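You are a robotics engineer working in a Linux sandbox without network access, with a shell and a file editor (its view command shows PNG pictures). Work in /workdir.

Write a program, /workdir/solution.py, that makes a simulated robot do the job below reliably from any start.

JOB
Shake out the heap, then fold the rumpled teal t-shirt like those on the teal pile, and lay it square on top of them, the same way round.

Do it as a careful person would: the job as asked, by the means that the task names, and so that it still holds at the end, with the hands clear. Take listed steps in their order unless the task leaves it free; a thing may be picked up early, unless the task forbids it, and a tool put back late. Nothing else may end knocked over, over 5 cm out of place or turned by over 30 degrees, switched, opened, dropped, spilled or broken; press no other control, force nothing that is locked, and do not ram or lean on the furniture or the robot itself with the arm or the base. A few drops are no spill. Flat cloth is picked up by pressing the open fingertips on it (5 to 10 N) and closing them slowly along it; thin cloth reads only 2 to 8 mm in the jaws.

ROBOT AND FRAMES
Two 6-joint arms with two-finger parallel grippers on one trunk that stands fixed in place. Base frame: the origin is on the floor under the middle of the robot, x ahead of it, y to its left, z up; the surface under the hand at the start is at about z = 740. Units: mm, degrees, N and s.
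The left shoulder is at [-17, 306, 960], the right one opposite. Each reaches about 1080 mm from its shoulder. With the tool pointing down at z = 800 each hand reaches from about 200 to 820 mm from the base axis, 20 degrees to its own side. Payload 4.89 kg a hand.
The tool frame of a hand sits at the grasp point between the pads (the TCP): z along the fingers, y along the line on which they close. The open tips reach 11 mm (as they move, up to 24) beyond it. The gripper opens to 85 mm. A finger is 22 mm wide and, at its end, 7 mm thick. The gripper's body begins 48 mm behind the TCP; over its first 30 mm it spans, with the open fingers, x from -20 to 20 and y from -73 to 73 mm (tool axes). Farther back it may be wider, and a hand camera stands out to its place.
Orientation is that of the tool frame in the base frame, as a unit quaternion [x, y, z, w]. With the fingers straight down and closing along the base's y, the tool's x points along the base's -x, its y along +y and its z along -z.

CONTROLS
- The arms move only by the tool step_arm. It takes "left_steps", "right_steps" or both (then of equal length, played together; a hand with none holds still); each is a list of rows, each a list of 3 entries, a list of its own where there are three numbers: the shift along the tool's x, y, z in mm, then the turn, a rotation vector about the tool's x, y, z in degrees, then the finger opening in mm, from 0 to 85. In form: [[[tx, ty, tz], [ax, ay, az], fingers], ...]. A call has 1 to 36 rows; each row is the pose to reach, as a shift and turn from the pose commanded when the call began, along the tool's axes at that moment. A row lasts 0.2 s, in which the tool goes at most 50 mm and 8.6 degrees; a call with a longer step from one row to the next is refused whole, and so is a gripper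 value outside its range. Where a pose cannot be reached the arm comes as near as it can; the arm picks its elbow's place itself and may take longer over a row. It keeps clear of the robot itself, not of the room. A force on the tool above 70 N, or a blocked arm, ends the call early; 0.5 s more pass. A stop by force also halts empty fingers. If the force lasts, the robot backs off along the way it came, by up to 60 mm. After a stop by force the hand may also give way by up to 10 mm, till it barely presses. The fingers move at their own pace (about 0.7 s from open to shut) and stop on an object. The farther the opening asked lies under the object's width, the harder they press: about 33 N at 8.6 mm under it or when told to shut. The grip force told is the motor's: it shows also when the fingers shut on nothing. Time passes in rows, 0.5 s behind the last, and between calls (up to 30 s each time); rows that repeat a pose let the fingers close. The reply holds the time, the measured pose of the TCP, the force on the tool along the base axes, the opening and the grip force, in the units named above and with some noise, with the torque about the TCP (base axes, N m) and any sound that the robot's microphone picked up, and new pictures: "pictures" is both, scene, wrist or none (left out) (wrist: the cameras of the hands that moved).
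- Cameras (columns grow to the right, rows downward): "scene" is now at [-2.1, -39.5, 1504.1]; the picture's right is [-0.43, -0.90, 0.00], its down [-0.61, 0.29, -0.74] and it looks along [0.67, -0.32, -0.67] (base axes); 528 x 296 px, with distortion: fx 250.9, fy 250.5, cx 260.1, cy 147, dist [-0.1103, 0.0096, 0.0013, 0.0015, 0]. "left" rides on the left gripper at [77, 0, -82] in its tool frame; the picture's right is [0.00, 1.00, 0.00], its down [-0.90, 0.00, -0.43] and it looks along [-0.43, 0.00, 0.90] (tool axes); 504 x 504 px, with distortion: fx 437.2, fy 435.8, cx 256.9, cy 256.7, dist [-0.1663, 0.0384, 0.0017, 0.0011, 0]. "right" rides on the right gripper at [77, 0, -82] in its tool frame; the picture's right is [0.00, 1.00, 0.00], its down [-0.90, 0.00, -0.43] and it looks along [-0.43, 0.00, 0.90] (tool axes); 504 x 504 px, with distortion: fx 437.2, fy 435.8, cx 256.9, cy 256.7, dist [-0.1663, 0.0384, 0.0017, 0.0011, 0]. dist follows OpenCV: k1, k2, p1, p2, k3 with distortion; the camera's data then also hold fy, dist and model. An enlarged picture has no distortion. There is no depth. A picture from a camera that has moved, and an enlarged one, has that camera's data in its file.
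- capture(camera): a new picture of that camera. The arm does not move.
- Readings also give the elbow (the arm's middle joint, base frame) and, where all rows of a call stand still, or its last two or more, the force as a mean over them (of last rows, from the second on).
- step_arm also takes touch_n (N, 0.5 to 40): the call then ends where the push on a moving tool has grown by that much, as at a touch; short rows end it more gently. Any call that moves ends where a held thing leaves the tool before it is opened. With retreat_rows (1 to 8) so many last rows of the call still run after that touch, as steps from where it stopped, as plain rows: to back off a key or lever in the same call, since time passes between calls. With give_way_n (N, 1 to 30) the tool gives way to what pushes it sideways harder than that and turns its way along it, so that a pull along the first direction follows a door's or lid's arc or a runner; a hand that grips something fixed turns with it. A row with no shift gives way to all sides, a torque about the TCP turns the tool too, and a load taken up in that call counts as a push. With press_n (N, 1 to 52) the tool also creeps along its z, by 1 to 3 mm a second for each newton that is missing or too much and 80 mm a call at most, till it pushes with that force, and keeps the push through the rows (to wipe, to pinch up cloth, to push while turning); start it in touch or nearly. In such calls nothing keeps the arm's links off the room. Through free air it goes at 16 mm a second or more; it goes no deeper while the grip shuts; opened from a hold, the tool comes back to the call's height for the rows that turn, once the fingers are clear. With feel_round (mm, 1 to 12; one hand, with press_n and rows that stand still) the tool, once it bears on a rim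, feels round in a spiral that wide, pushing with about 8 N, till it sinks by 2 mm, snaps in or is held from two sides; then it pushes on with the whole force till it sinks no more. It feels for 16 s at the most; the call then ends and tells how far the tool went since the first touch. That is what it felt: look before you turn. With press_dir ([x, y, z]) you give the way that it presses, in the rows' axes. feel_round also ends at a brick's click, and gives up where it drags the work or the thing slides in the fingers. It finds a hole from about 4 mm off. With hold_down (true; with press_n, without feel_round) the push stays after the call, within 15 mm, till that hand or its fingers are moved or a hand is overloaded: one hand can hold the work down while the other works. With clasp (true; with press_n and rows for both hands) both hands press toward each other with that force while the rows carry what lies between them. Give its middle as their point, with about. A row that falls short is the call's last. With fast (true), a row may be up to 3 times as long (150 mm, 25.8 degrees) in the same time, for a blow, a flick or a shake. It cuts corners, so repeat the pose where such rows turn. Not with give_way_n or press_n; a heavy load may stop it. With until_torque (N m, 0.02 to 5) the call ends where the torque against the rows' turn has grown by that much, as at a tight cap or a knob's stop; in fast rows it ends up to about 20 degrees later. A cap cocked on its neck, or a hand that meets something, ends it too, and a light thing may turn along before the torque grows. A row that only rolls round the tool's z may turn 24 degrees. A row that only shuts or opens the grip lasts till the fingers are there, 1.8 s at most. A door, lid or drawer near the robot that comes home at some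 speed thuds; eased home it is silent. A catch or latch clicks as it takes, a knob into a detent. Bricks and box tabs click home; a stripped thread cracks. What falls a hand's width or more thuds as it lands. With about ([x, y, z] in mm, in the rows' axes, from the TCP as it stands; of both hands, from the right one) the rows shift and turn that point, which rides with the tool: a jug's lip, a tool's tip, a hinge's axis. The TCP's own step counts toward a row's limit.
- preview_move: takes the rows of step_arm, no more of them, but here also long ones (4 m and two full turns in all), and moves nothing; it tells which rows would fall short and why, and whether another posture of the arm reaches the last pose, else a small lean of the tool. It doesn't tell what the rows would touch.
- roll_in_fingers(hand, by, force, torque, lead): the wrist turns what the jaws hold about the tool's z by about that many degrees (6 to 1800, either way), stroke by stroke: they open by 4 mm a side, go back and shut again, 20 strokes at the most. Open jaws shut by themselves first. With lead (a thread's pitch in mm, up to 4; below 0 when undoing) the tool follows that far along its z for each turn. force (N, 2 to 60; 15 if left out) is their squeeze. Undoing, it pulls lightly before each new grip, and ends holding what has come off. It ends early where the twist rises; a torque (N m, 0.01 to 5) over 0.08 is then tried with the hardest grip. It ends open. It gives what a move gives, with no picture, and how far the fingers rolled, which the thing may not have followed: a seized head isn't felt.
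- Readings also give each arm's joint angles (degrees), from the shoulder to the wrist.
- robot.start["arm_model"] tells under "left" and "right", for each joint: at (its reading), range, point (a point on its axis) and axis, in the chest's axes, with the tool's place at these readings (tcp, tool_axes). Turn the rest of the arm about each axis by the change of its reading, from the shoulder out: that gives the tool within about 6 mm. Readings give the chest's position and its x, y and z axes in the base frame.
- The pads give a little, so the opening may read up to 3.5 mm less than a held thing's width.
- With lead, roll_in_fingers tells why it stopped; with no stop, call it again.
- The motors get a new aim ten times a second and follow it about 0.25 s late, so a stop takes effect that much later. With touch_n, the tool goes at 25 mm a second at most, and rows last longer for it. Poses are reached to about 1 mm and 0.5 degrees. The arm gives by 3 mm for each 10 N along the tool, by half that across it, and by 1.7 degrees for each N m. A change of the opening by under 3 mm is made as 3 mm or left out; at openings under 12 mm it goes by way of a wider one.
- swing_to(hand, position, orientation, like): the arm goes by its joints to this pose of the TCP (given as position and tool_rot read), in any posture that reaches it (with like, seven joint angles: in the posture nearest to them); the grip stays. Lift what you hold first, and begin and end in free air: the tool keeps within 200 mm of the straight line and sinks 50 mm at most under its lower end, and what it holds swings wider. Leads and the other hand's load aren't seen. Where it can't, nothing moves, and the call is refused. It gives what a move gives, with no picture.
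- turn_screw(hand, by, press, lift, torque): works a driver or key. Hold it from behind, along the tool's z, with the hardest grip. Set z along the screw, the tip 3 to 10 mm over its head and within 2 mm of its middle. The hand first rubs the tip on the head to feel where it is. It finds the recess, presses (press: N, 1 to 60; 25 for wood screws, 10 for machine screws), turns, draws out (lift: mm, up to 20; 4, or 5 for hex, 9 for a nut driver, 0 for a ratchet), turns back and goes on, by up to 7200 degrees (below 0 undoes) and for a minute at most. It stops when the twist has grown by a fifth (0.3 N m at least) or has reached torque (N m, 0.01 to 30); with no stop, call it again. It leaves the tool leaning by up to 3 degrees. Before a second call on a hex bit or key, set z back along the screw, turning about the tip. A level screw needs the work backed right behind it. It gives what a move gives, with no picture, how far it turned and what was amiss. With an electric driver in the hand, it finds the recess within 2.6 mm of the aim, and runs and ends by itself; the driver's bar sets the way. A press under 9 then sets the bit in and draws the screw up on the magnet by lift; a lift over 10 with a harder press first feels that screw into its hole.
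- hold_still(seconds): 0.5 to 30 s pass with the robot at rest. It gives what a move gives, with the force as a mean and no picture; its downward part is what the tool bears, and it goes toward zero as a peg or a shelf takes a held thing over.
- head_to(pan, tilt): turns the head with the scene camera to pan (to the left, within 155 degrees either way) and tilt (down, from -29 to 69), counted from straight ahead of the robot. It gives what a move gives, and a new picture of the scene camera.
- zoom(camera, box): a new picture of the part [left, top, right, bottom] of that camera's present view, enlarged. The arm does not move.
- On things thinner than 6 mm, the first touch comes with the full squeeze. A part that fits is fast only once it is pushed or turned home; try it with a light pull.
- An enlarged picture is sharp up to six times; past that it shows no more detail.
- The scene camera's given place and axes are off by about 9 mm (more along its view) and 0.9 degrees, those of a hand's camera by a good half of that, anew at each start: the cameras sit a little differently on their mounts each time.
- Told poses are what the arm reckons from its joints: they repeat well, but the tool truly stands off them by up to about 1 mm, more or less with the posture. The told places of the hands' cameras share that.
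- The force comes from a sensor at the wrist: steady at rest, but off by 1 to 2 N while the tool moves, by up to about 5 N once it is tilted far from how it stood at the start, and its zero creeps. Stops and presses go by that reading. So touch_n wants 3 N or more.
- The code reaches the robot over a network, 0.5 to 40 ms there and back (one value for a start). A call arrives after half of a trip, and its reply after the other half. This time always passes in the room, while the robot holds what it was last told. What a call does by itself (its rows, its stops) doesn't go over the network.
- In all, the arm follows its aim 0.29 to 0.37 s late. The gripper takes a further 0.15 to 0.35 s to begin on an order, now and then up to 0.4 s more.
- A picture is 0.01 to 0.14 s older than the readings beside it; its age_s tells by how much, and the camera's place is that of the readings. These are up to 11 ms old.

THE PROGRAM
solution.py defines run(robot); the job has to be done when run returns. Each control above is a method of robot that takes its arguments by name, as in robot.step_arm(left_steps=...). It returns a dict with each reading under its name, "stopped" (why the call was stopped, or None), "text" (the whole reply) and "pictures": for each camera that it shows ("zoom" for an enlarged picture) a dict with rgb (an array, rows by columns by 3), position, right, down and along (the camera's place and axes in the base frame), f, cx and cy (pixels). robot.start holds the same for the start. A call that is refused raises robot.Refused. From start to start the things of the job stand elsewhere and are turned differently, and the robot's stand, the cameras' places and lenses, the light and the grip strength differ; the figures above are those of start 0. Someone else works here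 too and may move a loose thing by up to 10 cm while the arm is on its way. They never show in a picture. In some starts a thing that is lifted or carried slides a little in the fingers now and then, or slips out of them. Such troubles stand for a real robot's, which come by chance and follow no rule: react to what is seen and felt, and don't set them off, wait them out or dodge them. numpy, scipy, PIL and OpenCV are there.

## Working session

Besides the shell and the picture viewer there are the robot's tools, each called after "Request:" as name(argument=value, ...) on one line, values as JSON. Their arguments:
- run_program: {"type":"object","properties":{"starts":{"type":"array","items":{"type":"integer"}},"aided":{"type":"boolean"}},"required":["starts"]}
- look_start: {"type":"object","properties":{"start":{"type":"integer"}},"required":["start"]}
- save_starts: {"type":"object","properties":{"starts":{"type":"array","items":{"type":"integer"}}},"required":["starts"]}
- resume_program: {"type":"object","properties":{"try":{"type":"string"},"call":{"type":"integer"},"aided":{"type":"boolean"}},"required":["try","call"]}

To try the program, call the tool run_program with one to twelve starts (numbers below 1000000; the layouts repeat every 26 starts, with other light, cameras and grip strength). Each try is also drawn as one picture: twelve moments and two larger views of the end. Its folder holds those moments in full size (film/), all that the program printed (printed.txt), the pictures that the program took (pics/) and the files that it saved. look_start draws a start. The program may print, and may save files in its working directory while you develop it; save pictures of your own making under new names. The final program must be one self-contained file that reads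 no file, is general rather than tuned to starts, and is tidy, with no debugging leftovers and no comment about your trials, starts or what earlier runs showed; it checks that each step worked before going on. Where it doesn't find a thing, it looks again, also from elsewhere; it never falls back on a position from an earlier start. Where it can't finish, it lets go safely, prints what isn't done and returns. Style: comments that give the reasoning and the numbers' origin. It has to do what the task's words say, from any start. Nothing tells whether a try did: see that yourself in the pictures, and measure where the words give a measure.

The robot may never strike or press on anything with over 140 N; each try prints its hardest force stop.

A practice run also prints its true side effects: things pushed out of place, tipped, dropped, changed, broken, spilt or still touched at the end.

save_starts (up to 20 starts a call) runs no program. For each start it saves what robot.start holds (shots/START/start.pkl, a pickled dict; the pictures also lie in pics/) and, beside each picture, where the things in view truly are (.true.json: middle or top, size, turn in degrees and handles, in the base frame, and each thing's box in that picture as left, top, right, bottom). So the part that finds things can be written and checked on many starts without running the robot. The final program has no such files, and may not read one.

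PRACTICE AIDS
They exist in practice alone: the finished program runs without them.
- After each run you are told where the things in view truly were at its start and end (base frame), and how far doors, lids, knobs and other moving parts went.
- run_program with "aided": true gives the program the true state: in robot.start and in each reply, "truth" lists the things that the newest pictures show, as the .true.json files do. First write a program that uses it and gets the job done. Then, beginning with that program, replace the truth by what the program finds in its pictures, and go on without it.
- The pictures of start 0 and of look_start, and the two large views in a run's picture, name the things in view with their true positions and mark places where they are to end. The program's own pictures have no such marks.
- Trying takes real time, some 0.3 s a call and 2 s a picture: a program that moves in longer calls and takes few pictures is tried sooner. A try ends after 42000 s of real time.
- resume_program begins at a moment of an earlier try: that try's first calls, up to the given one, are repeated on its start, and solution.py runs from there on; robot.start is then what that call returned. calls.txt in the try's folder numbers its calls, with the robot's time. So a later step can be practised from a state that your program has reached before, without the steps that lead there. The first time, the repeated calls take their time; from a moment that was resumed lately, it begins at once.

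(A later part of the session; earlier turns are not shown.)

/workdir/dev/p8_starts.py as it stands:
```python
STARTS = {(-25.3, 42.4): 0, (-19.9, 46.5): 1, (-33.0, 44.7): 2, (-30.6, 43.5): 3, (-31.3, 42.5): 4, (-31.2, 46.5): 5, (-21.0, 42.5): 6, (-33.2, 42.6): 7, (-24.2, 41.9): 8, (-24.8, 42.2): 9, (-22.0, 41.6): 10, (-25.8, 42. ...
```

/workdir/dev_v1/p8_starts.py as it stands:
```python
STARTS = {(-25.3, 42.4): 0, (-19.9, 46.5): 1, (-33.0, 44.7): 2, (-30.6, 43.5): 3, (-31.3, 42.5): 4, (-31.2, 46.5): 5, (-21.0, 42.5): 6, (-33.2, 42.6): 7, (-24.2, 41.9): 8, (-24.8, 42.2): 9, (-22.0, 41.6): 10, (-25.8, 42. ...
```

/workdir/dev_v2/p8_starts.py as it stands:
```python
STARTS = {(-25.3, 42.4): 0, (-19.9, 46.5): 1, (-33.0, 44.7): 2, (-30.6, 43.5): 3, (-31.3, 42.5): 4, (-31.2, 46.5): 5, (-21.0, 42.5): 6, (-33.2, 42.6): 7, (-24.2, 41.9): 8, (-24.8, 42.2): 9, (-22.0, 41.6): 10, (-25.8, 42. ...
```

```bash
cd /workdir; ls; ls dev runs | head -120; wc -l dev/*.py; cat dev/build.sh
```

```text
dev
dev_v1
dev_v2
pics
runs
shots
solution.py
start0
view
dev:
base.py
build.sh
e1.py
e2.py
e3.py
e4.py
e5.py
fing.py
judge.py
mock.py
mont.py
p1_vision.py
p2_motion.py
p3_job.py
p8_starts.py
p9_debug.py
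probe.py
sheet.py
t1.py
variants.py
vis.py

runs:
002_start1
004_start0
005_start0
006_start0
006_start5
007_start0
007_start12
007_start21
007_start4
007_start5
007_start7
008_start0
009_start0
009_start1
009_start10
009_start11
009_start13
009_start14
009_start15
009_start2
009_start3
009_start6
009_start8
009_start9
010_start0
010_start1
010_start10
010_start11
010_start13
010_start14
010_start15
010_start2
010_start3
010_start6
010_start8
010_start9
011_start0
011_start1
011_start10
011_start11
011_start13
011_start14
011_start15
011_start2
011_start3
011_start6
011_start8
011_start9
012_start0
  129 dev/base.py
   20 dev/e1.py
   21 dev/e2.py
   18 dev/e3.py
   57 dev/e4.py
   30 dev/e5.py
   29 dev/fing.py
   19 dev/judge.py
   76 dev/mock.py
   17 dev/mont.py
  348 dev/p1_vision.py
  150 dev/p2_motion.py
  409 dev/p3_job.py
    1 dev/p8_starts.py
   59 dev/p9_debug.py
   24 dev/probe.py
   10 dev/sheet.py
   24 dev/t1.py
   24 dev/variants.py
   28 dev/vis.py
 1493 total
cd /workdir; cat dev/p1_vision.py dev/p2_motion.py dev/p3_job.py dev/p8_starts.py dev/variants.py dev/p9_debug.py > ${1:-solution.py}
```

```bash
cd /workdir; cat dev/p1_vision.py
```

```text
"""Shake out a rumpled t-shirt, fold it like those on the pile and lay it on top of them.

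Plan
  1. Take the heap by two corners, pull it taut, shake it and lay it down: the hem comes free.
  2. Take the hem by its corners and lay the shirt out on its face, collar toward the robot.
  3. Fold both sides in to the width of the pile, then the hem up to the shoulders.
  4. Take the packet by its fold and draw it onto the pile, which turns the collar side up.
Each step begins with a look at what the last one left. Units: mm, degrees, N; base frame.
"""
import cv2
import numpy as np
from scipy.ndimage import gaussian_filter1d, maximum_filter1d
from scipy.optimize import least_squares
from scipy.spatial.transform import Rotation as Rot

HANDS = ('left', 'right')
SIDE = {'left': 1, 'right': -1}          # sign of y on each hand's side
UP = np.array([0.0, 0.0, 1.0])

# The work place, measured in the scene camera's picture: a table in the corner of a room.
TABLE = 740.0
TABLE_AREA = (190, 890, -890, 590)       # x from, x to (back wall), y from, y to (left wall)

# The garment, measured lying flat.
SHIRT_WIDTH = 320.0
SHIRT_LENGTH = 428.0                     # hem to collar
ARMPIT = 255.0                           # from the hem
CUFF_SPAN = 480.0
COLLAR_TIPS = 106                        # between the two ends of the collar, its highest points


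class Setback(Exception):
    """A step did not work; the shirt has to be looked at afresh."""


def unit(degrees):
    return np.array([np.cos(np.radians(degrees)), np.sin(np.radians(degrees))])


def bearing(v):
    return float(np.degrees(np.arctan2(v[1], v[0])))


def wrap(degrees):
    return (degrees + 180) % 360 - 180


def leftward(v):
    return np.array([-v[1], v[0]])


# ------------------------------------------------------------------------------------ seeing

class Camera:
    """One picture with its lens and its pose, corrected by the mount's error if that is known."""

    def __init__(self, pic, mount=None, clear_rows=None):
        self.rgb = pic['rgb']
        self.lens = np.array([[pic['f'], 0, pic['cx']], [0, pic.get('fy', pic['f']), pic['cy']], [0, 0, 1]])
        self.dist = np.array(pic.get('dist', [0] * 5), float)
        self.axes = np.array([pic['right'], pic['down'], pic['along']], float).T
        self.place = np.array(pic['position'], float)
        self.rows = clear_rows or len(self.rgb)      # below these, a hand camera sees its fingers
        if mount is not None:
            self.place = self.place + self.axes @ mount[:3]
            self.axes = self.axes @ Rot.from_rotvec(mount[3:], degrees=True).as_matrix()

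    def pixels(self, points):
        """Columns and rows of base points; off the picture for those behind or far aside."""
        q = (points - self.place) @ self.axes
        x, y = q[..., 0] / np.maximum(q[..., 2], 1), q[..., 1] / np.maximum(q[..., 2], 1)
        k1, k2, p1, p2, _ = self.dist
        r2 = x * x + y * y
        gain = 1 + k1 * r2 + k2 * r2 * r2
        u = self.lens[0, 2] + self.lens[0, 0] * (x * gain + 2 * p1 * x * y + p2 * (r2 + 2 * x * x))
        v = self.lens[1, 2] + self.lens[1, 1] * (y * gain + 2 * p2 * x * y + p1 * (r2 + 2 * y * y))
        return np.where(r2 < 2.5, u, -9).astype(np.float32), np.where(r2 < 2.5, v, -9).astype(np.float32)

    def slopes(self, pixels):
        """Right and down per unit of depth for these pixels, free of distortion."""
        return cv2.undistortPoints(np.asarray(pixels, float).reshape(-1, 1, 2), self.lens, self.dist)[:, 0]

    def behind(self, points, z):
        """Where the lines of sight through these points meet the level z."""
        d = points - self.place
        return (self.place + d * (z - self.place[2]) / d[..., 2:])[..., :2]


def tealness(rgb):
    """Green over red, which shade hardly changes: 0.3 to 0.45 on the cloth, about 0 on the table."""
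    rgb = rgb.astype(np.float32)
    return (rgb[..., 1] - rgb[..., 0]) / (rgb[..., 1] + rgb[..., 0] + 10)


TEAL = 0.14                              # under half way: the cloth pales at its rounded edges

# Innermost and topmost point of either open fingertip in a hand camera's axes, from the gripper's size.
FINGERTIPS = np.array([[-43.3, 36, 120.6], [-46, 21.2, 112.4], [43.3, 36, 120.6], [46, 21.2, 112.4]])
MOUNT_PLAY = np.array([3, 3, 5, 0.35, 0.35, 0.35])   # how far off a hand camera is said to sit
PIXEL = 0.0023                           # one pixel of a hand camera as a slope


def see_fingertips(pic):
    """The slopes at which the open fingertips show, and the rows above them; None if unclear."""
    cam = Camera(pic)
    rgb = cv2.GaussianBlur(cam.rgb, (0, 0), 0.8)
    light = rgb.max(axis=2)
    dark = (light < 0.5 * np.median(light[200:290])) & (tealness(rgb) < TEAL)
    dark[:290] = False                   # the tips show at about row 335, give or take 35
    labels = cv2.connectedComponents(cv2.morphologyEx(dark.astype(np.uint8), cv2.MORPH_OPEN, np.ones((5, 5))))[1]
    seen, top = [], len(rgb)
    for side, corner in ((-1, labels[440:, :60]), (1, labels[440:, -60:])):
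        if not corner.any():
            return None
        rows, cols = np.nonzero(labels == np.bincount(corner[corner > 0]).argmax())
        slopes = cam.slopes(np.c_[cols, rows])
        seen += [side * np.sort(side * slopes[:, 0])[7], np.sort(slopes[:, 1])[5]]
        top = min(top, rows.min())
    return np.array(seen), int(top) - 6


def mount_misfit(mount, seen):
    """How badly a mount error (shift, turn) explains the fingertips, and how unlikely it is."""
    q = (FINGERTIPS - mount[:3]) @ Rot.from_rotvec(mount[3:], degrees=True).as_matrix()
    expected = np.array([q[0, 0], q[1, 1], q[2, 0], q[3, 1]]) / q[:, 2]
    return np.r_[(expected - seen) / (1.5 * PIXEL), mount / MOUNT_PLAY]


class Shape:
    """A patch of teal seen from above: its outline (anticlockwise, a point each mm) and its print."""

    def __init__(self, outline, print_points, whole):
        self.outline = outline
        self.print = print_points        # one point for each square mm of the white print
        self.whole = whole               # False if it runs out of the pictures
        moments = cv2.moments(outline.astype(np.float32))
        self.area = moments['m00']
        self.middle = np.array([moments['m10'], moments['m01']]) / self.area

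    def bend(self, reach):
        """At each point: the inner angle between chords of that reach, and the way inward."""
        ahead = np.roll(self.outline, -reach, axis=0) - self.outline
        back = np.roll(self.outline, reach, axis=0) - self.outline
        start = np.degrees(np.arctan2(ahead[:, 1], ahead[:, 0]))
        inner = (np.degrees(np.arctan2(back[:, 1], back[:, 0])) - start) % 360
        return inner, wrap(start + inner / 2)

    def corners(self, widest=130):
        """Corners as dicts: index, place, way inward, angle, and angle at the very tip."""
        inner, inward = self.bend(22)
        tip, _ = self.bend(7)
        both = inner + tip
        best = np.min([np.roll(both, k) for k in range(-20, 21)], axis=0)
        return [dict(index=i, place=self.outline[i], inward=inward[i], angle=inner[i], tip=tip[i])
                for i in np.nonzero((both == best) & (inner < widest))[0]]


def top_view(cams, area, z, hide=None):
    """A map of area = (x from, to, y from, to) at the level z, a pixel to the mm, and what of it was seen.

    Each spot is read from the camera that looks down on it most steeply. hide lists the corners
    of something solid, the pile, whose picture is greyed out.
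    """
    xs, ys = np.arange(area[0], area[1], dtype=np.float32), np.arange(area[2], area[3], dtype=np.float32)
    grid = np.dstack([*np.meshgrid(xs, ys), np.full((len(ys), len(xs)), z, np.float32)])
    rgb, steepest = np.zeros(grid.shape, np.float32), np.zeros(grid.shape[:2])
    for cam in cams:
        u, v = cam.pixels(grid)
        steep = (cam.place[2] - z) / np.linalg.norm(grid - cam.place, axis=2)
        use = (u > 1) & (u < cam.rgb.shape[1] - 2) & (v > 1) & (v < cam.rows - 2) & (steep > steepest)
        view = cv2.GaussianBlur(cv2.remap(cam.rgb, u, v, cv2.INTER_LINEAR, borderMode=cv2.BORDER_REPLICATE), (0, 0), 1)
        if hide is not None:
            cv2.fillConvexPoly(view, cv2.convexHull((cam.behind(hide, z) - [xs[0], ys[0]]).astype(np.int32)), (0, 0, 0))
        rgb[use], steepest[use] = view[use], steep[use]
    return rgb, steepest > 0


def shapes(cams, area, z, hide=None, least=2500):
    """The teal patches in a top view that cover at least so many square mm, the largest first."""
    rgb, seen = top_view(cams, area, z, hide)
    teal, light = tealness(rgb), rgb[..., 0]
    blue = (rgb[..., 2] - rgb[..., 1]) / (rgb[..., 2] + rgb[..., 1] + 1)
    origin = np.array([area[0], area[2]], float)
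    unseen = cv2.erode(seen.astype(np.uint8), np.ones((5, 5)), borderValue=0) == 0
    mask = cv2.morphologyEx((teal > TEAL).astype(np.uint8), cv2.MORPH_OPEN, np.ones((3, 3)))
    mask = cv2.morphologyEx(mask, cv2.MORPH_CLOSE, np.ones((5, 5)))
    found = []
    for contour in cv2.findContours(mask, cv2.RETR_EXTERNAL, cv2.CHAIN_APPROX_NONE)[0]:
        if cv2.contourArea(contour) < least:
            continue
        inside = cv2.drawContours(np.zeros_like(mask), [contour], 0, 1, -1) > 0
        if np.median((teal - blue)[inside]) < 0.18:  # the cloth gives 0.23 or more, the robot's blue caps 0.15 at most
            continue
        points = contour[:, 0].astype(float)
        if cv2.contourArea(contour, oriented=True) < 0:
            points = points[::-1]
        points = np.mean([np.roll(points, k, axis=0) for k in range(-2, 3)], axis=0)
        run = np.r_[0, np.cumsum(np.linalg.norm(np.diff(points, axis=0), axis=1))]
        outline = np.c_[[np.interp(np.arange(run[-1]), run, points[:, k]) for k in (0, 1)]].T + origin
        white = inside & (teal < TEAL) & (light > 2 * np.median(light[inside]))
        white &= cv2.erode(inside.astype(np.uint8), np.ones((7, 7))) > 0
        found.append(Shape(outline, np.argwhere(white)[:, ::-1] + origin, not (inside & unseen).any()))
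    return sorted(found, key=lambda shape: -shape.area)


def shift_of(shape, cam, xy, z, hide, reach=20):
    """How far the shape's outline near xy lies from where it was, as a close view shows it.

    Also gives the part of the view that even then does not match. Along a straight edge nothing
    can be told, so a shift costs a little.
    """
    x, y = np.round(xy).astype(int)
    rgb, seen = top_view([cam], (x - 90, x + 91, y - 90, y + 91), z, hide)
    now = np.where(tealness(rgb) > TEAL, 1, -1) * seen
    then = np.full((181 + 2 * reach,) * 2, -1, np.float32)
    cv2.fillPoly(then, [np.round(shape.outline - [x - 90 - reach, y - 90 - reach]).astype(np.int32)], 1)
    wrong = (seen.sum() - cv2.matchTemplate(then, now.astype(np.float32), cv2.TM_CCORR)) / 2
    shifts = reach - np.indices(wrong.shape)[::-1].reshape(2, -1).T
    best = np.argmin(wrong.ravel() + 1.5 * (shifts ** 2).sum(axis=1))
    return shifts[best].astype(float), wrong.ravel()[best] / max(seen.sum(), 1)


def around(xy, half):
    """The part of the table within half a side of xy (a little more where cloth stands up before a wall)."""
    return (int(max(xy[0] - half, TABLE_AREA[0] - 20)), int(min(xy[0] + half, TABLE_AREA[1] + 40)),
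            int(max(xy[1] - half, TABLE_AREA[2])), int(min(xy[1] + half, TABLE_AREA[3] + 20)))


class Frame:
    """Axes on the table that lie along a garment: (s, w) = toward the collar, to the left of that."""

    def __init__(self, origin, along):
        self.origin = np.asarray(origin, float)
        self.along = along / np.linalg.norm(along)
        self.across = leftward(self.along)

    def of(self, xy):
        return (np.asarray(xy) - self.origin) @ np.c_[self.along, self.across]

    def at(self, s, w):
        return self.origin + s * self.along + w * self.across


def line_fit(points):
    """Slope and offset of w over s, fitted once more without the worst fifth (puckers, stray corners)."""
    fit = np.polyfit(*points.T, 1)
    off = np.abs(np.polyval(fit, points[:, 0]) - points[:, 1])
    return np.polyfit(*points[off <= np.percentile(off, 80)].T, 1)


class Oblong:
    """A folded garment's outline as an oblong: a frame at its middle, its length and its width."""

    def __init__(self, shape, along):
        frame = Frame(shape.middle, along)
        for _ in range(3):               # turn the frame till both long edges lie evenly about it
            p = frame.of(shape.outline)
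            low, high = p[:, 0].min(), p[:, 0].max()
            flanks = p[(p[:, 0] > low + 25) & (p[:, 0] < high - 45)]     # the shoulders slope over 45 mm
            left, right = line_fit(flanks[flanks[:, 1] > 0]), line_fit(flanks[flanks[:, 1] < 0])
            slope, offset = (left + right) / 2
            frame = Frame(frame.at((low + high) / 2, offset), frame.along + slope * frame.across)
        p = frame.of(shape.outline)
        self.shape, self.frame = shape, frame
        self.length, self.width = np.ptp(p[:, 0]), left[1] - right[1]
        self.taper = (left[0] - right[0]) * self.length      # wider at the collar by so much
        self.overhang = np.abs(p[:, 1]).max() - self.width / 2
        self.fill = shape.area / (self.length * self.width)

    def end(self, sign, w):
        """s of the outline at the collar end (+1) or the other one (-1), at about w."""
        p = self.frame.of(self.shape.outline)
        p = p[sign * p[:, 0] > 0]
        return float(np.median(p[np.argsort(np.abs(p[:, 1] - w))[:20], 0]))

    def __str__(self):
        return '%.0f x %.0f mm at (%.0f, %.0f), turned %.1f, taper %.0f, overhang %.0f, fill %.2f' % (
            self.width, self.length, *self.frame.origin, bearing(self.frame.along), self.taper, self.overhang, self.fill)


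def find_hem(shape):
    """The two corners of the hem, in the outline's order, or None.

    The hem is the one straight edge of the body's width from which two straight sides run off at
    right angles; at the top the sleeves spoil that.
    """
    best, count = None, len(shape.outline)
    corners = shape.corners(135)
    for a in corners:
        for b in corners:
            chord = b['place'] - a['place']
            width, between = np.linalg.norm(chord), (b['index'] - a['index']) % count
            if not 0.82 * SHIRT_WIDTH < width < 1.1 * SHIRT_WIDTH or between > 1.25 * SHIRT_WIDTH:
                continue
            p = Frame(a['place'], chord).of(np.roll(shape.outline, -a['index'], axis=0))
            sides = p[-130], p[(between + 130) % count] - [width, 0]     # half way up to the armpits
            if min(side[1] for side in sides) < 95:
                continue
            flaw = np.abs(p[:between, 1]).max() + sum(abs(side[0]) for side in sides) / 4 + abs(width - SHIRT_WIDTH) / 3
            if flaw < 55 and (best is None or flaw < best[0]):
                best = flaw, a, b
    return best and best[1:]


def collar_of(shape, frame):
    """The point midway between the collar's two tips, which stand out at the far end of the frame."""
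    p = frame.of(shape.outline)
    column = np.round(p[:, 1] - p[:, 1].min()).astype(int)
    top = np.full(column.max() + 1, p[:, 0].max() - 60)
    np.maximum.at(top, column, p[:, 0])
    both = gaussian_filter1d(maximum_filter1d(top, 3), 3)
    both = (both[COLLAR_TIPS:] + both[:-COLLAR_TIPS]) / 2
    return frame.at(both.max() + 2, p[:, 1].min() + np.argmax(both) + COLLAR_TIPS / 2)


class Spread:
    """The shirt lying open: its frame from the middle of the hem, its measures and the corners to fold by."""

    def __init__(self, shape, hem):
        self.shape = shape
        start = (hem[0]['place'] + hem[1]['place']) / 2
        frame = Frame(start, leftward(hem[1]['place'] - hem[0]['place']))
        p = frame.of(shape.outline)
        self.length = p[:, 0].max()
        # The collar stands 20 mm proud of the shoulders; the axis runs through its middle.
        collar = p[p[:, 0] > self.length - 16, 1]
        self.collar_width = np.ptp(collar)
        self.skew = frame.of(collar_of(shape, frame))[1]
        body = p[(p[:, 0] > 40) & (p[:, 0] < 0.8 * ARMPIT)]
        left, right = line_fit(body[body[:, 1] > 0]), line_fit(body[body[:, 1] < 0])
        self.width = np.polyval(left - right, ARMPIT / 2)
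        foot = frame.at(0, (left + right)[1] / 2)
        self.frame = Frame(foot, frame.at(self.length, self.skew) - foot)
        self.hem = {1: hem[0], -1: hem[1]}
        self.cuff = {side: outermost(shape, self.frame, side) for side in (1, -1)}
        self.sleeve = {side: side * self.frame.of(self.cuff[side]['place'])[1] - self.width / 2 for side in (1, -1)}

    def __str__(self):
        return '%.0f x %.0f mm, sleeves %.0f and %.0f, collar %.0f wide and %.0f aside, area %.0f, print %d' % (
            self.width, self.length, self.sleeve[1], self.sleeve[-1], self.collar_width, self.skew,
            self.shape.area / 100, len(self.shape.print))


def outermost(shape, frame, side):
    """The tip of the sleeve on that side, as a corner."""
    p = frame.of(shape.outline)
    i = np.argmax(np.where(p[:, 0] > ARMPIT + 25, side * p[:, 1], -np.inf))
    return dict(index=i, place=shape.outline[i], inward=shape.bend(22)[1][i])
```

```bash
cd /workdir; cat dev/p2_motion.py
```

```text
# ------------------------------------------------------------------------------------ moving

TIP = 24.0                               # nearly shut, the fingers end this far beyond the TCP
SHOULDER = {'left': np.array([60.0, 420, 960]), 'right': np.array([60.0, -420, 960])}   # on the first axes
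ARM_SPAN = 805.0                         # upper arm and forearm are 817 long (the arm model), less a reserve
ARM_FOLDED = 165.0                       # what they span with the elbow at the end of its range, and a reserve


class Pose:
    """Where the fingertips are, how the hand is turned, and its opening.

    yaw is the way that the hand's camera faces (the fingers close across it); lean is the level
    way in which the fingers point, as long as they are degrees off the vertical. A pose is one
    vector, so that poses can be blended without the wrist taking a short cut over its limit.
    """

    def __init__(self, tip, yaw, lean=(0, 0), jaw=0):
        self.v = np.array([*tip, yaw, *lean, jaw], float)
        self.tip, self.lean = self.v[:3], self.v[4:6]
        self.yaw, self.jaw = self.v[3], self.v[6]

    def but(self, xy=None, z=None, yaw=None, lean=None, jaw=None):
        return Pose([*(self.tip[:2] if xy is None else xy), self.tip[2] if z is None else z],
                    self.yaw if yaw is None else yaw, self.lean if lean is None else lean,
                    self.jaw if jaw is None else jaw)

    def raised(self, by):
        return self.but(z=self.tip[2] + by)

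    def toward(self, other, part):
        v = self.v + part * (other.v - self.v)
        return Pose(v[:3], v[3], v[4:6], other.jaw)

    def rot(self):
        return (Rot.from_rotvec([self.lean[1], -self.lean[0], 0], degrees=True)
                * Rot.from_euler('z', self.yaw, degrees=True) * Rot.from_quat([0, 1, 0, 0]))

    def tcp(self):
        return self.tip - TIP * self.rot().apply(UP)


def heading(hand, xy):
    return bearing(np.asarray(xy)[:2] - SHOULDER[hand][:2])


def wrist_point(hand, pose):
    """The end of the forearm. From the arm model: the wrist's middle lies 242 mm behind the TCP,
    134 mm inward of the arm's plane and 100 mm beyond the forearm's end."""
    along = pose.rot().apply(UP)
    middle = pose.tcp() - 242 * along - SHOULDER[hand]
    turn = bearing(middle) + SIDE[hand] * np.degrees(np.arcsin(min(1, 134 / np.hypot(*middle[:2]))))
    normal = np.r_[leftward(unit(turn)), 0]
    link = np.cross(along, normal)
    end = middle - 100 * link / np.linalg.norm(link)
    return SHOULDER[hand] + end - normal * (end @ normal)


def in_reach(hand, pose):
    """True if the arm gets there with its wrist (60 mm in radius) and hand (up to 70) clear of the walls."""
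    end = wrist_point(hand, pose)
    middle = pose.tcp() - 242 * pose.rot().apply(UP)
    camera = pose.tcp() + pose.rot().apply([77, 0, -82])
    return (ARM_FOLDED < np.linalg.norm(end - SHOULDER[hand]) < ARM_SPAN and np.hypot(*(middle - SHOULDER[hand])[:2]) > 255
            and abs(pose.yaw - heading(hand, end)) < 165 and end[1] < TABLE_AREA[3] - 65
            and max(middle[0] + 65, pose.tip[0] + 50, camera[0] + 30) < TABLE_AREA[1]
            and max(middle[1] + 65, pose.tip[1] + 50, camera[1] + 30) < TABLE_AREA[3])


def reaching(hand, pose):
    """The pose, with the fingers pointed away from the shoulder or toward it as far as the arm's reach asks."""
    outward = unit(heading(hand, pose.tip))
    for _ in range(20):
        span = np.linalg.norm(wrist_point(hand, pose) - SHOULDER[hand])
        if span > ARM_SPAN:
            pose = pose.but(lean=pose.lean + 2 * outward)
        elif span < ARM_FOLDED or np.hypot(*(pose.tcp() - 242 * pose.rot().apply(UP) - SHOULDER[hand])[:2]) < 255:
            pose = pose.but(lean=pose.lean - 2 * outward)
    return pose


class Arms:
    """Moves the hands through poses given in the base frame."""

    def __init__(self, robot):
        self.robot = robot
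        self.reply = robot.start
        self.pose = {}
        for hand in HANDS:
            opening = self.reply[hand + '_opening']
            self.pose[hand] = self.measured(hand, heading(hand, self.reply[hand + '_position']),
                                            min(opening, 85) if opening > 15 else 0)

    def measured(self, hand, near_yaw, jaw):
        rot = Rot.from_quat(self.reply[hand + '_tool_rot'])
        along = rot.apply(UP)
        lean = np.degrees(np.arccos(np.clip(-along[2], -1, 1))) * unit(bearing(along))
        yaw = bearing((Rot.from_rotvec([-lean[1], lean[0], 0], degrees=True) * rot).apply([-1, 0, 0]))
        return Pose(self.reply[hand + '_position'] + TIP * along, near_yaw + wrap(yaw - near_yaw), lean, jaw)

    def opening(self, hand):
        return self.reply[hand + '_opening']

    def play(self, rows, look=False, **options):
        """Runs one pose a row for each hand given. Raises Setback if they don't get there."""
        count = len(next(iter(rows.values())))
        for first in range(0, count, 36):
            call = dict(options)
            for hand, poses in rows.items():
                back, tcp = self.pose[hand].rot().inv(), self.pose[hand].tcp()
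                call[hand + '_steps'] = [[back.apply(p.tcp() - tcp).tolist(), (back * p.rot()).as_rotvec(degrees=True).tolist(),
                                          float(p.jaw)] for p in poses[first:first + 36]]
            if look and first + 36 >= count:
                call['pictures'] = 'wrist'
            self.reply = self.robot.step_arm(**call)
            short = False
            for hand, poses in rows.items():
                aim = poses[first:first + 36][-1]
                jaw = self.pose[hand].jaw if self.reply['stopped'] else aim.jaw
                got = self.measured(hand, aim.yaw, jaw)
                off = np.linalg.norm(got.tip - aim.tip)
                if 'press_n' in options:             # the aim now lies deeper: 3 mm for 10 N
                    self.pose[hand] = aim.but(z=got.tip[2] - 0.3 * max(0, self.reply[hand + '_ft_force'][2]))
                else:
                    self.pose[hand] = got if self.reply['stopped'] or off > 12 else aim
                    short |= off > 12
            if self.reply['stopped'] and 'touch_n' in options:
                return
            if short and not self.reply['stopped']: note('SHORT', self.reply['text'][:300]); short = False  # DEBUG
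            if self.reply['stopped'] or short:
                raise Setback(self.reply['stopped'] or 'an arm fell short')

    def move(self, paths, stride=47.0, look=False, **options):
        """Goes through each hand's poses in straight lines, the hands in step, stride mm a row at most."""
        paths = {hand: path if isinstance(path, list) else [path] for hand, path in paths.items()}
        rows, at = {hand: [] for hand in paths}, dict(self.pose)
        for goals in zip(*paths.values()):
            count = 1
            for hand, goal in zip(paths, goals):
                turn = abs(goal.yaw - at[hand].yaw), np.linalg.norm(goal.lean - at[hand].lean)
                count = max(count, np.linalg.norm(goal.tip - at[hand].tip) / stride, np.hypot(*turn) / 8)
            count = int(np.ceil(count))
            for hand, goal in zip(paths, goals):
                rows[hand] += [at[hand].toward(goal, (k + 1) / count) for k in range(count)]
                at[hand] = goal
        if look:                         # a picture may be 0.14 s old: be at rest by then
            for hand in paths:
                rows[hand].append(at[hand])
        self.play(rows, look, **options)
```

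```bash
cd /workdir; cat dev/p3_job.py
```

```text
# ------------------------------------------------------------------------------------ the job

SURVEY_HEIGHT = 350.0                    # of the tips: the cameras are then 430 up and together see the whole shirt
HOVER = 75.0                             # of the tips, for a close look before a pinch
PINCH_JAW = 24.0                         # gathers one small ridge, and leaves only a small pucker
PINCH_INSET = 13.0                       # from a right-angled corner: both open fingertips stand on cloth
PINCH_FORCE = 6.0
HEM_LINE = 765.0                         # x of the hem when laid out: as far as both hands reach well


class Job:
    def __init__(self, robot):
        self.robot = robot
        self.arms = Arms(robot)
        self.table = TABLE
        self.mount = {hand: np.zeros(6) for hand in HANDS}
        self.clear_rows = {hand: 295 for hand in HANDS}
        self.fingertips = {}
        self.pile = None                 # an Oblong
        self.pile_top = None
        self.lane = 150.0                # y of the middle of the shirt when laid out

    # ---- looking

    def hand_camera(self, hand):
        return Camera(self.arms.reply['pictures'][hand], self.mount[hand], self.clear_rows[hand])

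    def pile_block(self, margin):
        """The corners of the pile, widened by a margin."""
        pile = self.pile
        return np.array([[*pile.frame.at(s * (pile.length / 2 + margin), w * (pile.width / 2 + margin)), z]
                         for s in (-1, 1) for w in (-1, 1) for z in (self.table, self.pile_top + 3)])

    def over(self, xy, yaw, ahead, z):
        """The pose at height z from which xy lies so far ahead of the camera, which rides 77 mm behind the tips."""
        return Pose([*(xy - (ahead - 77) * unit(yaw)), z], yaw, jaw=PINCH_JAW)

    def scene_shapes(self, z, hide=None):
        pic = self.robot.zoom(camera='scene', box=[70, 50, 470, 275])['pictures']['zoom']
        return shapes([Camera(pic)], (TABLE_AREA[0], TABLE_AREA[1] + 100, *TABLE_AREA[2:]), z, hide)

    def stand_clear(self, look=False):
        """Both hands high and to the sides, where neither arm hides the table from the head."""
        self.arms.move({'left': Pose([450, 300, 1050], 0, jaw=85), 'right': Pose([450, -400, 1100], 0, jaw=85)}, look=look)

    def get_ready(self):
        self.robot.head_to(pan=0, tilt=50)
        for x in (450, 520, 600):        # the fingertips show best before the bare table
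            self.arms.move({'left': Pose([x, 250, 1020], 0, jaw=85), 'right': Pose([x, -560, 1020], 0, jaw=85)}, look=True)
            for hand in set(HANDS) - set(self.fingertips):
                found = see_fingertips(self.arms.reply['pictures'][hand])
                fit = found and least_squares(mount_misfit, np.zeros(6), args=(found[0],))
                if fit and fit.cost < 15:
                    self.fingertips[hand], self.clear_rows[hand] = found
                    self.mount[hand] = fit.x
            if len(self.fingertips) == 2:
                break

    def find_pile(self):
        """Finds the pile from the head, then measures it with the right hand's camera.

        Its print, seen from several sides, also gives its height and the last of the cameras' errors.
        """
        self.stand_clear()
        rough_top = self.table + 50      # a board and two folded shirts; only a first guess
        printed = [s for s in self.scene_shapes(rough_top) if len(s.print) > 300]
        if not printed:
            raise Setback('the pile is not in sight')
        pile = max(printed, key=lambda s: s.area / np.prod(cv2.minAreaRect(s.outline.astype(np.float32))[1]))
        mark = pile.print.mean(axis=0)
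        views = []
        for hand, yaw, ahead, height in (('right', 0, 115, 295), ('right', 90, 60, 295), ('right', 90, 170, 295), ('left', -65, 150, 230)):
            pose = self.over(mark, yaw, ahead, rough_top + height)
            if hand == 'left':
                self.arms.move({'right': Pose([430, -680, 1050], 60, jaw=PINCH_JAW), 'left': Pose([420, 50, 1020], yaw, jaw=PINCH_JAW)})
            if in_reach(hand, pose):
                self.arms.move({hand: pose}, look=True)
                views.append((hand, self.arms.reply['pictures'][hand]))
        self.arms.move({'left': Pose([450, 100, 1000], -45, jaw=PINCH_JAW)})
        self.pile_top = self.calibrate(views, mark, rough_top)
        self.measure_pile([Camera(pic, self.mount[hand], self.clear_rows[hand]) for hand, pic in views if hand == 'right'], mark)

    def calibrate(self, views, mark, z):
        """Fits both mounts and the print's place to all views of the print; returns its height."""
        cams = [Camera(pic, self.mount[hand], self.clear_rows[hand]) for hand, pic in views]
        x, y = mark.astype(int)
        patch = tealness(top_view(cams[:1], (x - 45, x + 46, y - 45, y + 46), z)[0])
        sights = []
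        for cam, (hand, pic) in zip(cams, views):
            match = cv2.matchTemplate(tealness(top_view([cam], (x - 75, x + 76, y - 75, y + 76), z)[0]), patch, cv2.TM_CCOEFF_NORMED)
            _, quality, _, shift = cv2.minMaxLoc(cv2.resize(match, None, fx=5, fy=5, interpolation=cv2.INTER_CUBIC))
            if quality > 0.6:
                q = (np.r_[(np.array(shift) - 2) / 5 - 30 + [x, y], z] - cam.place) @ cam.axes
                sights.append((hand, pic, q[:2] / q[2]))
        if len(sights) < 3:
            raise Setback('the print on the pile could not be followed from view to view')

        def misfit(v):
            mounts = dict(zip(HANDS, v[:12].reshape(2, 6)))
            parts = [mount_misfit(mounts[h], self.fingertips[h]) if h in self.fingertips else mounts[h] / MOUNT_PLAY for h in HANDS]
            for hand, pic, slopes in sights:
                cam = Camera(pic, mounts[hand])
                q = (v[12:] - cam.place) @ cam.axes
                parts.append((q[:2] / q[2] - slopes) / PIXEL)
            return np.concatenate(parts)

        fit = least_squares(misfit, np.r_[self.mount['left'], self.mount['right'], x, y, z])
        note('calibrate', len(sights), fit.cost, fit.x.round(1))
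        if fit.cost > 25:
            raise Setback('the views of the pile disagree')
        self.mount = dict(zip(HANDS, fit.x[:12].reshape(2, 6)))
        return fit.x[14]

    def measure_pile(self, cams, near):
        found = [s for s in shapes(cams, around(near, 220), self.pile_top - 8) if s.whole and len(s.print) > 300]
        if not found:
            raise Setback('the pile is not wholly in view')
        shape = min(found, key=lambda s: np.linalg.norm(s.middle - near))
        box = cv2.boxPoints(cv2.minAreaRect(shape.outline.astype(np.float32)))
        pile = Oblong(shape, max(box[1] - box[0], box[2] - box[1], key=np.linalg.norm).astype(float))
        # The print is on the chest, some 25 mm off the middle and away from the collar.
        if pile.frame.of(shape.print)[:, 0].mean() > 0:
            pile = Oblong(shape, -pile.frame.along)
        self.pile = pile
        note('pile', pile, self.pile_top, 'print', pile.frame.of(shape.print).mean(axis=0), np.percentile(pile.frame.of(shape.print), [1, 99], axis=0).ravel())
        # The right sleeve is to lie 25 mm clear of the pile, the left hand to keep off the wall.
        self.lane = float(np.clip(self.pile_block(20)[:, 1].max() + CUFF_SPAN / 2, 100, 160))

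    def shirt_in(self, cams, near, half=330, z=3):
        found = shapes(cams, around(near, half), self.table + z, self.pile_block(8))
        return found[0] if found else None

    def survey_poses(self, xy):
        return {hand: self.over(xy, -90 * SIDE[hand], 240, self.table + SURVEY_HEIGHT) for hand in HANDS}

    def survey(self, xy, z=3):
        """The shirt about xy, each half seen from above by one hand."""
        self.arms.move(self.survey_poses(xy), look=True)
        shape = self.shirt_in([self.hand_camera(hand) for hand in HANDS], xy, z=z)
        debug_view(self, shape, xy)
        if shape is None:
            raise Setback('the shirt is not where it was laid')
        if not shape.whole: note('NOT WHOLE')
        return shape

    # ---- taking hold and letting go

    def pinch_pose(self, hand, xy, yaw, z=0.0, either_way=True):
        """The pose that sets both fingertips down at xy, leaning no more than the arm's reach asks."""
        yaws = [heading(hand, xy) + wrap(y - heading(hand, xy)) for y in ((yaw, yaw + 180) if either_way else (yaw,))]
        for tilt in range(0, 37, 4):
            for y in yaws:
                for lean in (tilt, -tilt):
                    # A leaning finger, 22 mm wide, stands on the edge that is nearer the wrist.
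                    pose = Pose([*(xy + np.clip(lean / 2, -5, 5) * unit(y)), self.table + z + 11 * np.sin(np.radians(tilt))],
                                y, lean * unit(y), PINCH_JAW)
                    if in_reach(hand, pose) and in_reach(hand, pose.raised(HOVER)):
                        return pose
        return None

    def corner_pose(self, hand, corner, yaw=None):
        xy = corner['place'] + PINCH_INSET * unit(corner['inward'])
        return self.pinch_pose(hand, xy, corner['inward'] if yaw is None else yaw)

    def take_corners(self, corners, yaws=None, cruise=0.0):
        """Pinches up a corner with each hand given; returns where the corners were at a close look."""
        yaws = yaws or {}
        poses = {hand: self.corner_pose(hand, corner, yaws.get(hand)) for hand, corner in corners.items()}
        if None in poses.values():
            raise Setback('a corner is out of reach')
        self.arms.move({hand: [pose.raised(max(cruise, HOVER)), pose.raised(HOVER)] for hand, pose in poses.items()}, look=True)
        corners = dict(corners)
        for hand, corner in corners.items():
            near = [c for s in shapes([self.hand_camera(hand)], around(corner['place'], 70), self.table + 3, self.pile_block(8), 400)
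                    for c in s.corners(150)
                    if np.linalg.norm(c['place'] - corner['place']) < 22 and abs(wrap(c['inward'] - corner['inward'])) < 50]
            if not near:
                note('no corner for', hand)
                continue
            found = min(near, key=lambda c: np.linalg.norm(c['place'] - corner['place']))
            note('corner', hand, corner['place'].round(), (found['place'] - corner['place']).round(1))
            corners[hand] = dict(corner, place=found['place'])
            poses[hand] = poses[hand].but(xy=poses[hand].tip[:2] + found['place'] - corner['place'])
        self.pinch(poses, 2, firm=True)
        return corners

    def pinch(self, poses, thickness, jaw=PINCH_JAW, least=0.5, firm=False):
        """Sets the open fingertips on cloth of that thickness, presses, and shuts them along it."""
        arms = self.arms
        todo = dict(poses)
        for attempt in range(3):
            arms.move({hand: [pose.but(jaw=jaw).raised(thickness + 14), pose.but(jaw=jaw).raised(thickness + 1)] for hand, pose in todo.items()})
            arms.play({hand: [arms.pose[hand].but(jaw=j) for j in (jaw, jaw, jaw, 0)] for hand in todo}, press_n=PINCH_FORCE)
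            state(self, 'pinched %d' % jaw)
            for _ in range(2 if firm else 0):
                slack = [hand for hand in todo if arms.reply[hand + '_grasp_force'] < 10]
                if slack:
                    arms.play({hand: [arms.pose[hand].but(jaw=j) for j in (max(8, arms.opening(hand) + 3.5), 0)] for hand in slack})
                    state(self, 'bitten')
            todo = {hand: pose for hand, pose in todo.items() if arms.opening(hand) < least}
            if not todo or (attempt and all(arms.opening(hand) > 1 for hand in todo)) or attempt == 2:
                break
            self.let_go(todo, jaw)
            jaw += 6
        self.check_hold(poses)

    def take(self, shape, poses, thickness, jaw, least, firm=False):
        """Pinches a flat shape at these poses, put right by a close look."""
        self.arms.move({hand: pose.but(jaw=jaw).raised(HOVER) for hand, pose in poses.items()}, look=True)
        poses = dict(poses)
        for hand, pose in poses.items():
            shift, wrong = shift_of(shape, self.hand_camera(hand), pose.tip[:2], self.table + thickness, self.pile_block(8))
            note('take', hand, pose.tip.round(), pose.lean.round(), shift, 100 * wrong)
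            poses[hand] = pose.but(xy=pose.tip[:2] + shift)
        self.pinch(poses, thickness, jaw, least, firm or V.get('firm'))

    def check_hold(self, hands):
        for hand in hands:
            if self.arms.opening(hand) < 0.5:        # one ply reads 0.7 mm, empty jaws 0
                raise Setback('the %s hand holds no cloth' % hand)

    def let_go(self, hands, jaw=PINCH_JAW):
        """Opens, gives the fingers 0.8 s to do so, and lifts them out."""
        pose = self.arms.pose
        self.arms.move({hand: [pose[hand].but(jaw=jaw), pose[hand].but(jaw=jaw).raised(15), pose[hand].but(jaw=jaw).raised(60)] for hand in hands})

    # ---- shaking out

    def look_at_heap(self):
        self.stand_clear()
        found = self.scene_shapes(self.table + 25, self.pile_block(25))
        if not found:
            raise Setback('the shirt is not in sight')
        xy = found[0].middle
        self.arms.move({'right': self.over(xy, 0, 105, self.table + 345), 'left': Pose([480, 60, 950], -55, jaw=PINCH_JAW)}, look=True)
        shape = self.shirt_in([self.hand_camera('right')], xy)
        debug_view(self, shape, xy)
        if shape is None:
            raise Setback('the shirt is not where the head saw it')
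        return shape

    def choose_corners(self, shape):
        """Two sharp corners on opposite sides: cuffs or hem corners rather than the round ends of folds."""
        best = None
        corners = shape.corners()
        for a in corners:
            for b in corners:
                gap = a['place'] - b['place']
                if gap[1] < 0 or np.linalg.norm(gap) < 130:
                    continue
                worth = (np.linalg.norm(gap) + abs(wrap(a['inward'] - b['inward'])) / 2
                         - 4 * sum(max(0, c['tip'] - 124) for c in (a, b)))
                if best is None or worth > best[0]:
                    best = worth, {'left': a, 'right': b}
        if best is None:
            raise Setback('no two corners show')
        return best[1]

    def pair(self, x, z, span, yaw=90):
        """Both hands span apart across the lane, cameras turned outward by yaw; near the wall they lean away from it."""
        lean = (np.clip((x - 740) / 5, 0, 15), 0)
        return {hand: reaching(hand, Pose([x, self.lane + SIDE[hand] * span / 2, self.table + z], -yaw * SIDE[hand], lean)) for hand in HANDS}

    def follow(self, stages, **options):
        self.arms.move({hand: [stage[hand] for stage in stages] for hand in stages[0]}, **options)
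        self.check_hold(stages[0])

    def span(self):
        return np.linalg.norm(self.arms.pose['left'].tip - self.arms.pose['right'].tip)

    def shake_out(self, shape):
        arms = self.arms
        self.take_corners(self.choose_corners(shape), cruise=130)
        rise = {hand: arms.pose[hand].but(xy=arms.pose[hand].tip[:2] + [-30, 70], z=self.table + 130) for hand in HANDS}
        self.follow([rise, self.pair(560, 440, max(self.span(), V.get('span0', 290)))])
        for _ in range(3):
            self.follow([self.pair(560, 440, V.get('span1', 510))], stride=10, touch_n=3)
            pull = (arms.reply['right_ft_force'][1] - arms.reply['left_ft_force'][1]) / 2
            note('span', self.span(), 'pull', pull, arms.reply['stopped'])
            if not arms.reply['stopped'] or pull > 1.5:
                break
        span = self.span() - (14 if arms.reply['stopped'] else 0)
        state(self, 'taut')
        beats = [self.pair(560 + dx, 440 + dz, span) for dx, dz in ((0, 0), (-55, 35), (45, -35), (-55, 35), (45, -35), (0, 0), (0, 0))]
        arms.play({hand: [beat[hand] for beat in beats] for hand in HANDS}, fast=True)
        self.follow([self.pair(x, z, span) for x, z in V['lay']])
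        self.let_go(HANDS)
        return self.survey(np.array([610, self.lane]))

    def lay_out(self, shape, hem, path):
        ends = [c['place'] for c in hem]
        frame = Frame(np.mean(ends, axis=0), leftward(ends[1] - ends[0]))
        half, jaw = np.linalg.norm(ends[1] - ends[0]) / 2, 36
        poses = {hand: self.pinch_pose(hand, frame.at(17, SIDE[hand] * (half - jaw / 2 - 11)), bearing(frame.along), either_way=False) for hand in HANDS}
        self.take(shape, poses, 3, jaw, 1.8)
        span = self.span()
        self.follow([self.pair(x, z, span, 0) for x, z in path])
        self.let_go(HANDS, jaw)
        return self.survey(np.array([500, self.lane]))

    # ---- folding

    def sweep_off(self, way, length, jaw=20):
        """Opens and leaves toward the fold, so that the trailing finger tips the ridge over."""
        pose = self.arms.pose
        self.arms.move({hand: [pose[hand].but(jaw=jaw), pose[hand].but(jaw=jaw).raised(2), pose[hand].but(jaw=jaw).raised(4),
                               reaching(hand, pose[hand].but(xy=pose[hand].tip[:2] + length * way, jaw=jaw).raised(6)),
                               reaching(hand, pose[hand].but(xy=pose[hand].tip[:2] + length * way, jaw=jaw).raised(60))] for hand in HANDS}, stride=25)

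    def fold_side(self, shape, frame, side, creases, path):
        arms = self.arms
        jaw = V.get('sjaw', 30)
        p = frame.of(shape.outline)
        hem = p[(np.abs(side * p[:, 1] - creases[0]) < jaw / 2) & (p[:, 0] < 100), 0].max()
        shoulder = p[(np.abs(side * p[:, 1] - creases[1] - 8) < jaw / 2) & (p[:, 0] > 300), 0].min()
        near, far = HANDS[::side]
        yaw = bearing(frame.along)
        poses = {near: self.pinch_pose(near, frame.at(hem + 15, side * creases[0]), yaw, either_way=False),
                 far: self.pinch_pose(far, frame.at(shoulder - 13, side * creases[1]), yaw, either_way=False)}
        self.take(shape, poses, 3, jaw, 1.8)
        start, inward = dict(arms.pose), -side * frame.across
        scale = {near: V.get('nearscale', 1), far: 1}

        def at(u, h):
            return {hand: reaching(hand, start[hand].but(xy=start[hand].tip[:2] + (u * (scale[hand] if u > 30 else 1)) * inward,
                                                         z=self.table + h * (scale[hand] if h > 30 else 1))) for hand in HANDS}
        up, down = path
        self.follow([at(u, h) for u, h in up], stride=40)
        self.follow([at(u, h) for u, h in down], stride=25)
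        state(self, 'turned')
        self.sweep_off(-inward, V.get('sweep', 35))

    def fold_sides(self, spread):
        frame, creases = spread.frame, V.get('creases', (85, 83))
        middle = frame.at(spread.length / 2, 0)
        self.fold_side(spread.shape, frame, 1, creases, V['spath'][0])
        shape = self.survey(middle + 15 * frame.across, 6)
        p = frame.of(shape.outline)
        body = p[(p[:, 0] > 40) & (p[:, 0] < 0.8 * ARMPIT)]
        edge = line_fit(p[(p[:, 0] > 40) & (p[:, 0] < spread.length - 60) & (p[:, 1] > 20)])
        other = line_fit(body[body[:, 1] < 0])
        collar = collar_of(shape, frame)
        note('first fold', np.polyval(edge, [0, 200, 400]), 'max', p[:, 1].max(), 'other side', np.polyval(other, [0, 200]), 'print', frame.of(shape.print).mean(axis=0), 'collar', frame.of(collar))
        # The axis anew: from half a width beside the side that is still open to the middle of the collar.
        foot = frame.at(0, other[1] + SHIRT_WIDTH / 2)
        frame = Frame(foot, collar - foot)
        self.fold_side(shape, frame, -1, creases, V['spath'][1])
        strip = Oblong(self.survey(frame.at(spread.length / 2, 0), 10), frame.along)
        note('strip', strip, frame.of(strip.frame.origin), 'collar', strip.frame.of(collar_of(strip.shape, strip.frame)))
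        return strip

    def put_on_pile(self, strip):
        arms, pile = self.arms, self.pile
        spread, jaw = V.get('spread', 66), V.get('pjaw', 56)
        frame = strip.frame
        upper = pile.length - 3
        poses = {hand: Pose([*frame.at(strip.length / 2 - upper, SIDE[hand] * spread), self.table], bearing(frame.along) - 90 * SIDE[hand]) for hand in HANDS}
        self.take(strip.shape, poses, 8, jaw, 3.5, V.get('pfirm', True))
        start = dict(arms.pose)
        spread = self.span() / 2 + V.get('pwiden', 0)
        hang = upper - jaw / 2
        turn, far = bearing(pile.frame.along), pile.length / 2

        def at(s, h):
            return {hand: reaching(hand, Pose([*pile.frame.at(s, SIDE[hand] * spread), self.pile_top + h], turn - 90 * SIDE[hand])) for hand in HANDS}

        def lift(s, h):
            return {hand: start[hand].but(xy=start[hand].tip[:2] + s * frame.along, z=self.table + h) for hand in HANDS}
        k = V.get('plift', 0.7)
        self.follow([lift(k * hang, hang), lift(k * hang, hang + 20), at(far + 80, hang - 15)])
        debug_scene(self)
        end = far - hang + V.get('pend', 0)
        path = V.get('ppath', ((1.3, 0.8), (1.05, 0.7), (0.75, 0.58), (0.45, 0.38), (0.15, 0.19)))
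        self.follow([at(end + a * hang, b * hang) for a, b in path] + [at(end, V.get('ph', 28))], stride=30)
        state(self, 'laid')
        self.sweep_off(-pile.frame.along, V.get('psweep', 0), 30)
        view = Pose([*(pile.frame.origin + 38 * pile.frame.across), self.pile_top + 330], turn + 90, -16 * pile.frame.across, PINCH_JAW)
        arms.move({'left': Pose([450, 50, 1000], -60, jaw=PINCH_JAW), 'right': view}, look=True)
        found = shapes([self.hand_camera('right')], around(pile.frame.origin, 220), self.pile_top + 22)
        debug_view(self, found[0], pile.frame.origin, ['right'], self.pile_top + 22)
        stack = Oblong(found[0], pile.frame.along)
        p = pile.frame.of(found[0].outline)
        note('stack', stack, 'extent', p.min(axis=0), p.max(axis=0), 'collar', pile.frame.of(collar_of(found[0], pile.frame)), 'camera', pile.frame.of(self.hand_camera('right').place[:2]))
        self.stand_clear()
        debug_scene(self, np.r_[pile.frame.origin, 790], 55)
        state(self, 'end')

    def do(self):
        self.get_ready()
        self.find_pile()
        shape = self.shake_out(self.look_at_heap())
        state(self, 'laid out')
        for path in (V['hempath'], FULL):
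            hem = find_hem(shape)
            if not hem:
                raise Setback('no hem')
            shape = self.lay_out(shape, hem, path)
            state(self, 'laid out')
            hem = find_hem(shape)
            if hem:
                spread = Spread(shape, hem)
                note('spread', spread, spread.frame.origin, bearing(spread.frame.along), 'print', spread.frame.of(shape.print).mean(axis=0))
                if spread.length > 412:
                    break
        strip = self.fold_sides(spread)
        state(self, 'strip')
        self.put_on_pile(strip)
```

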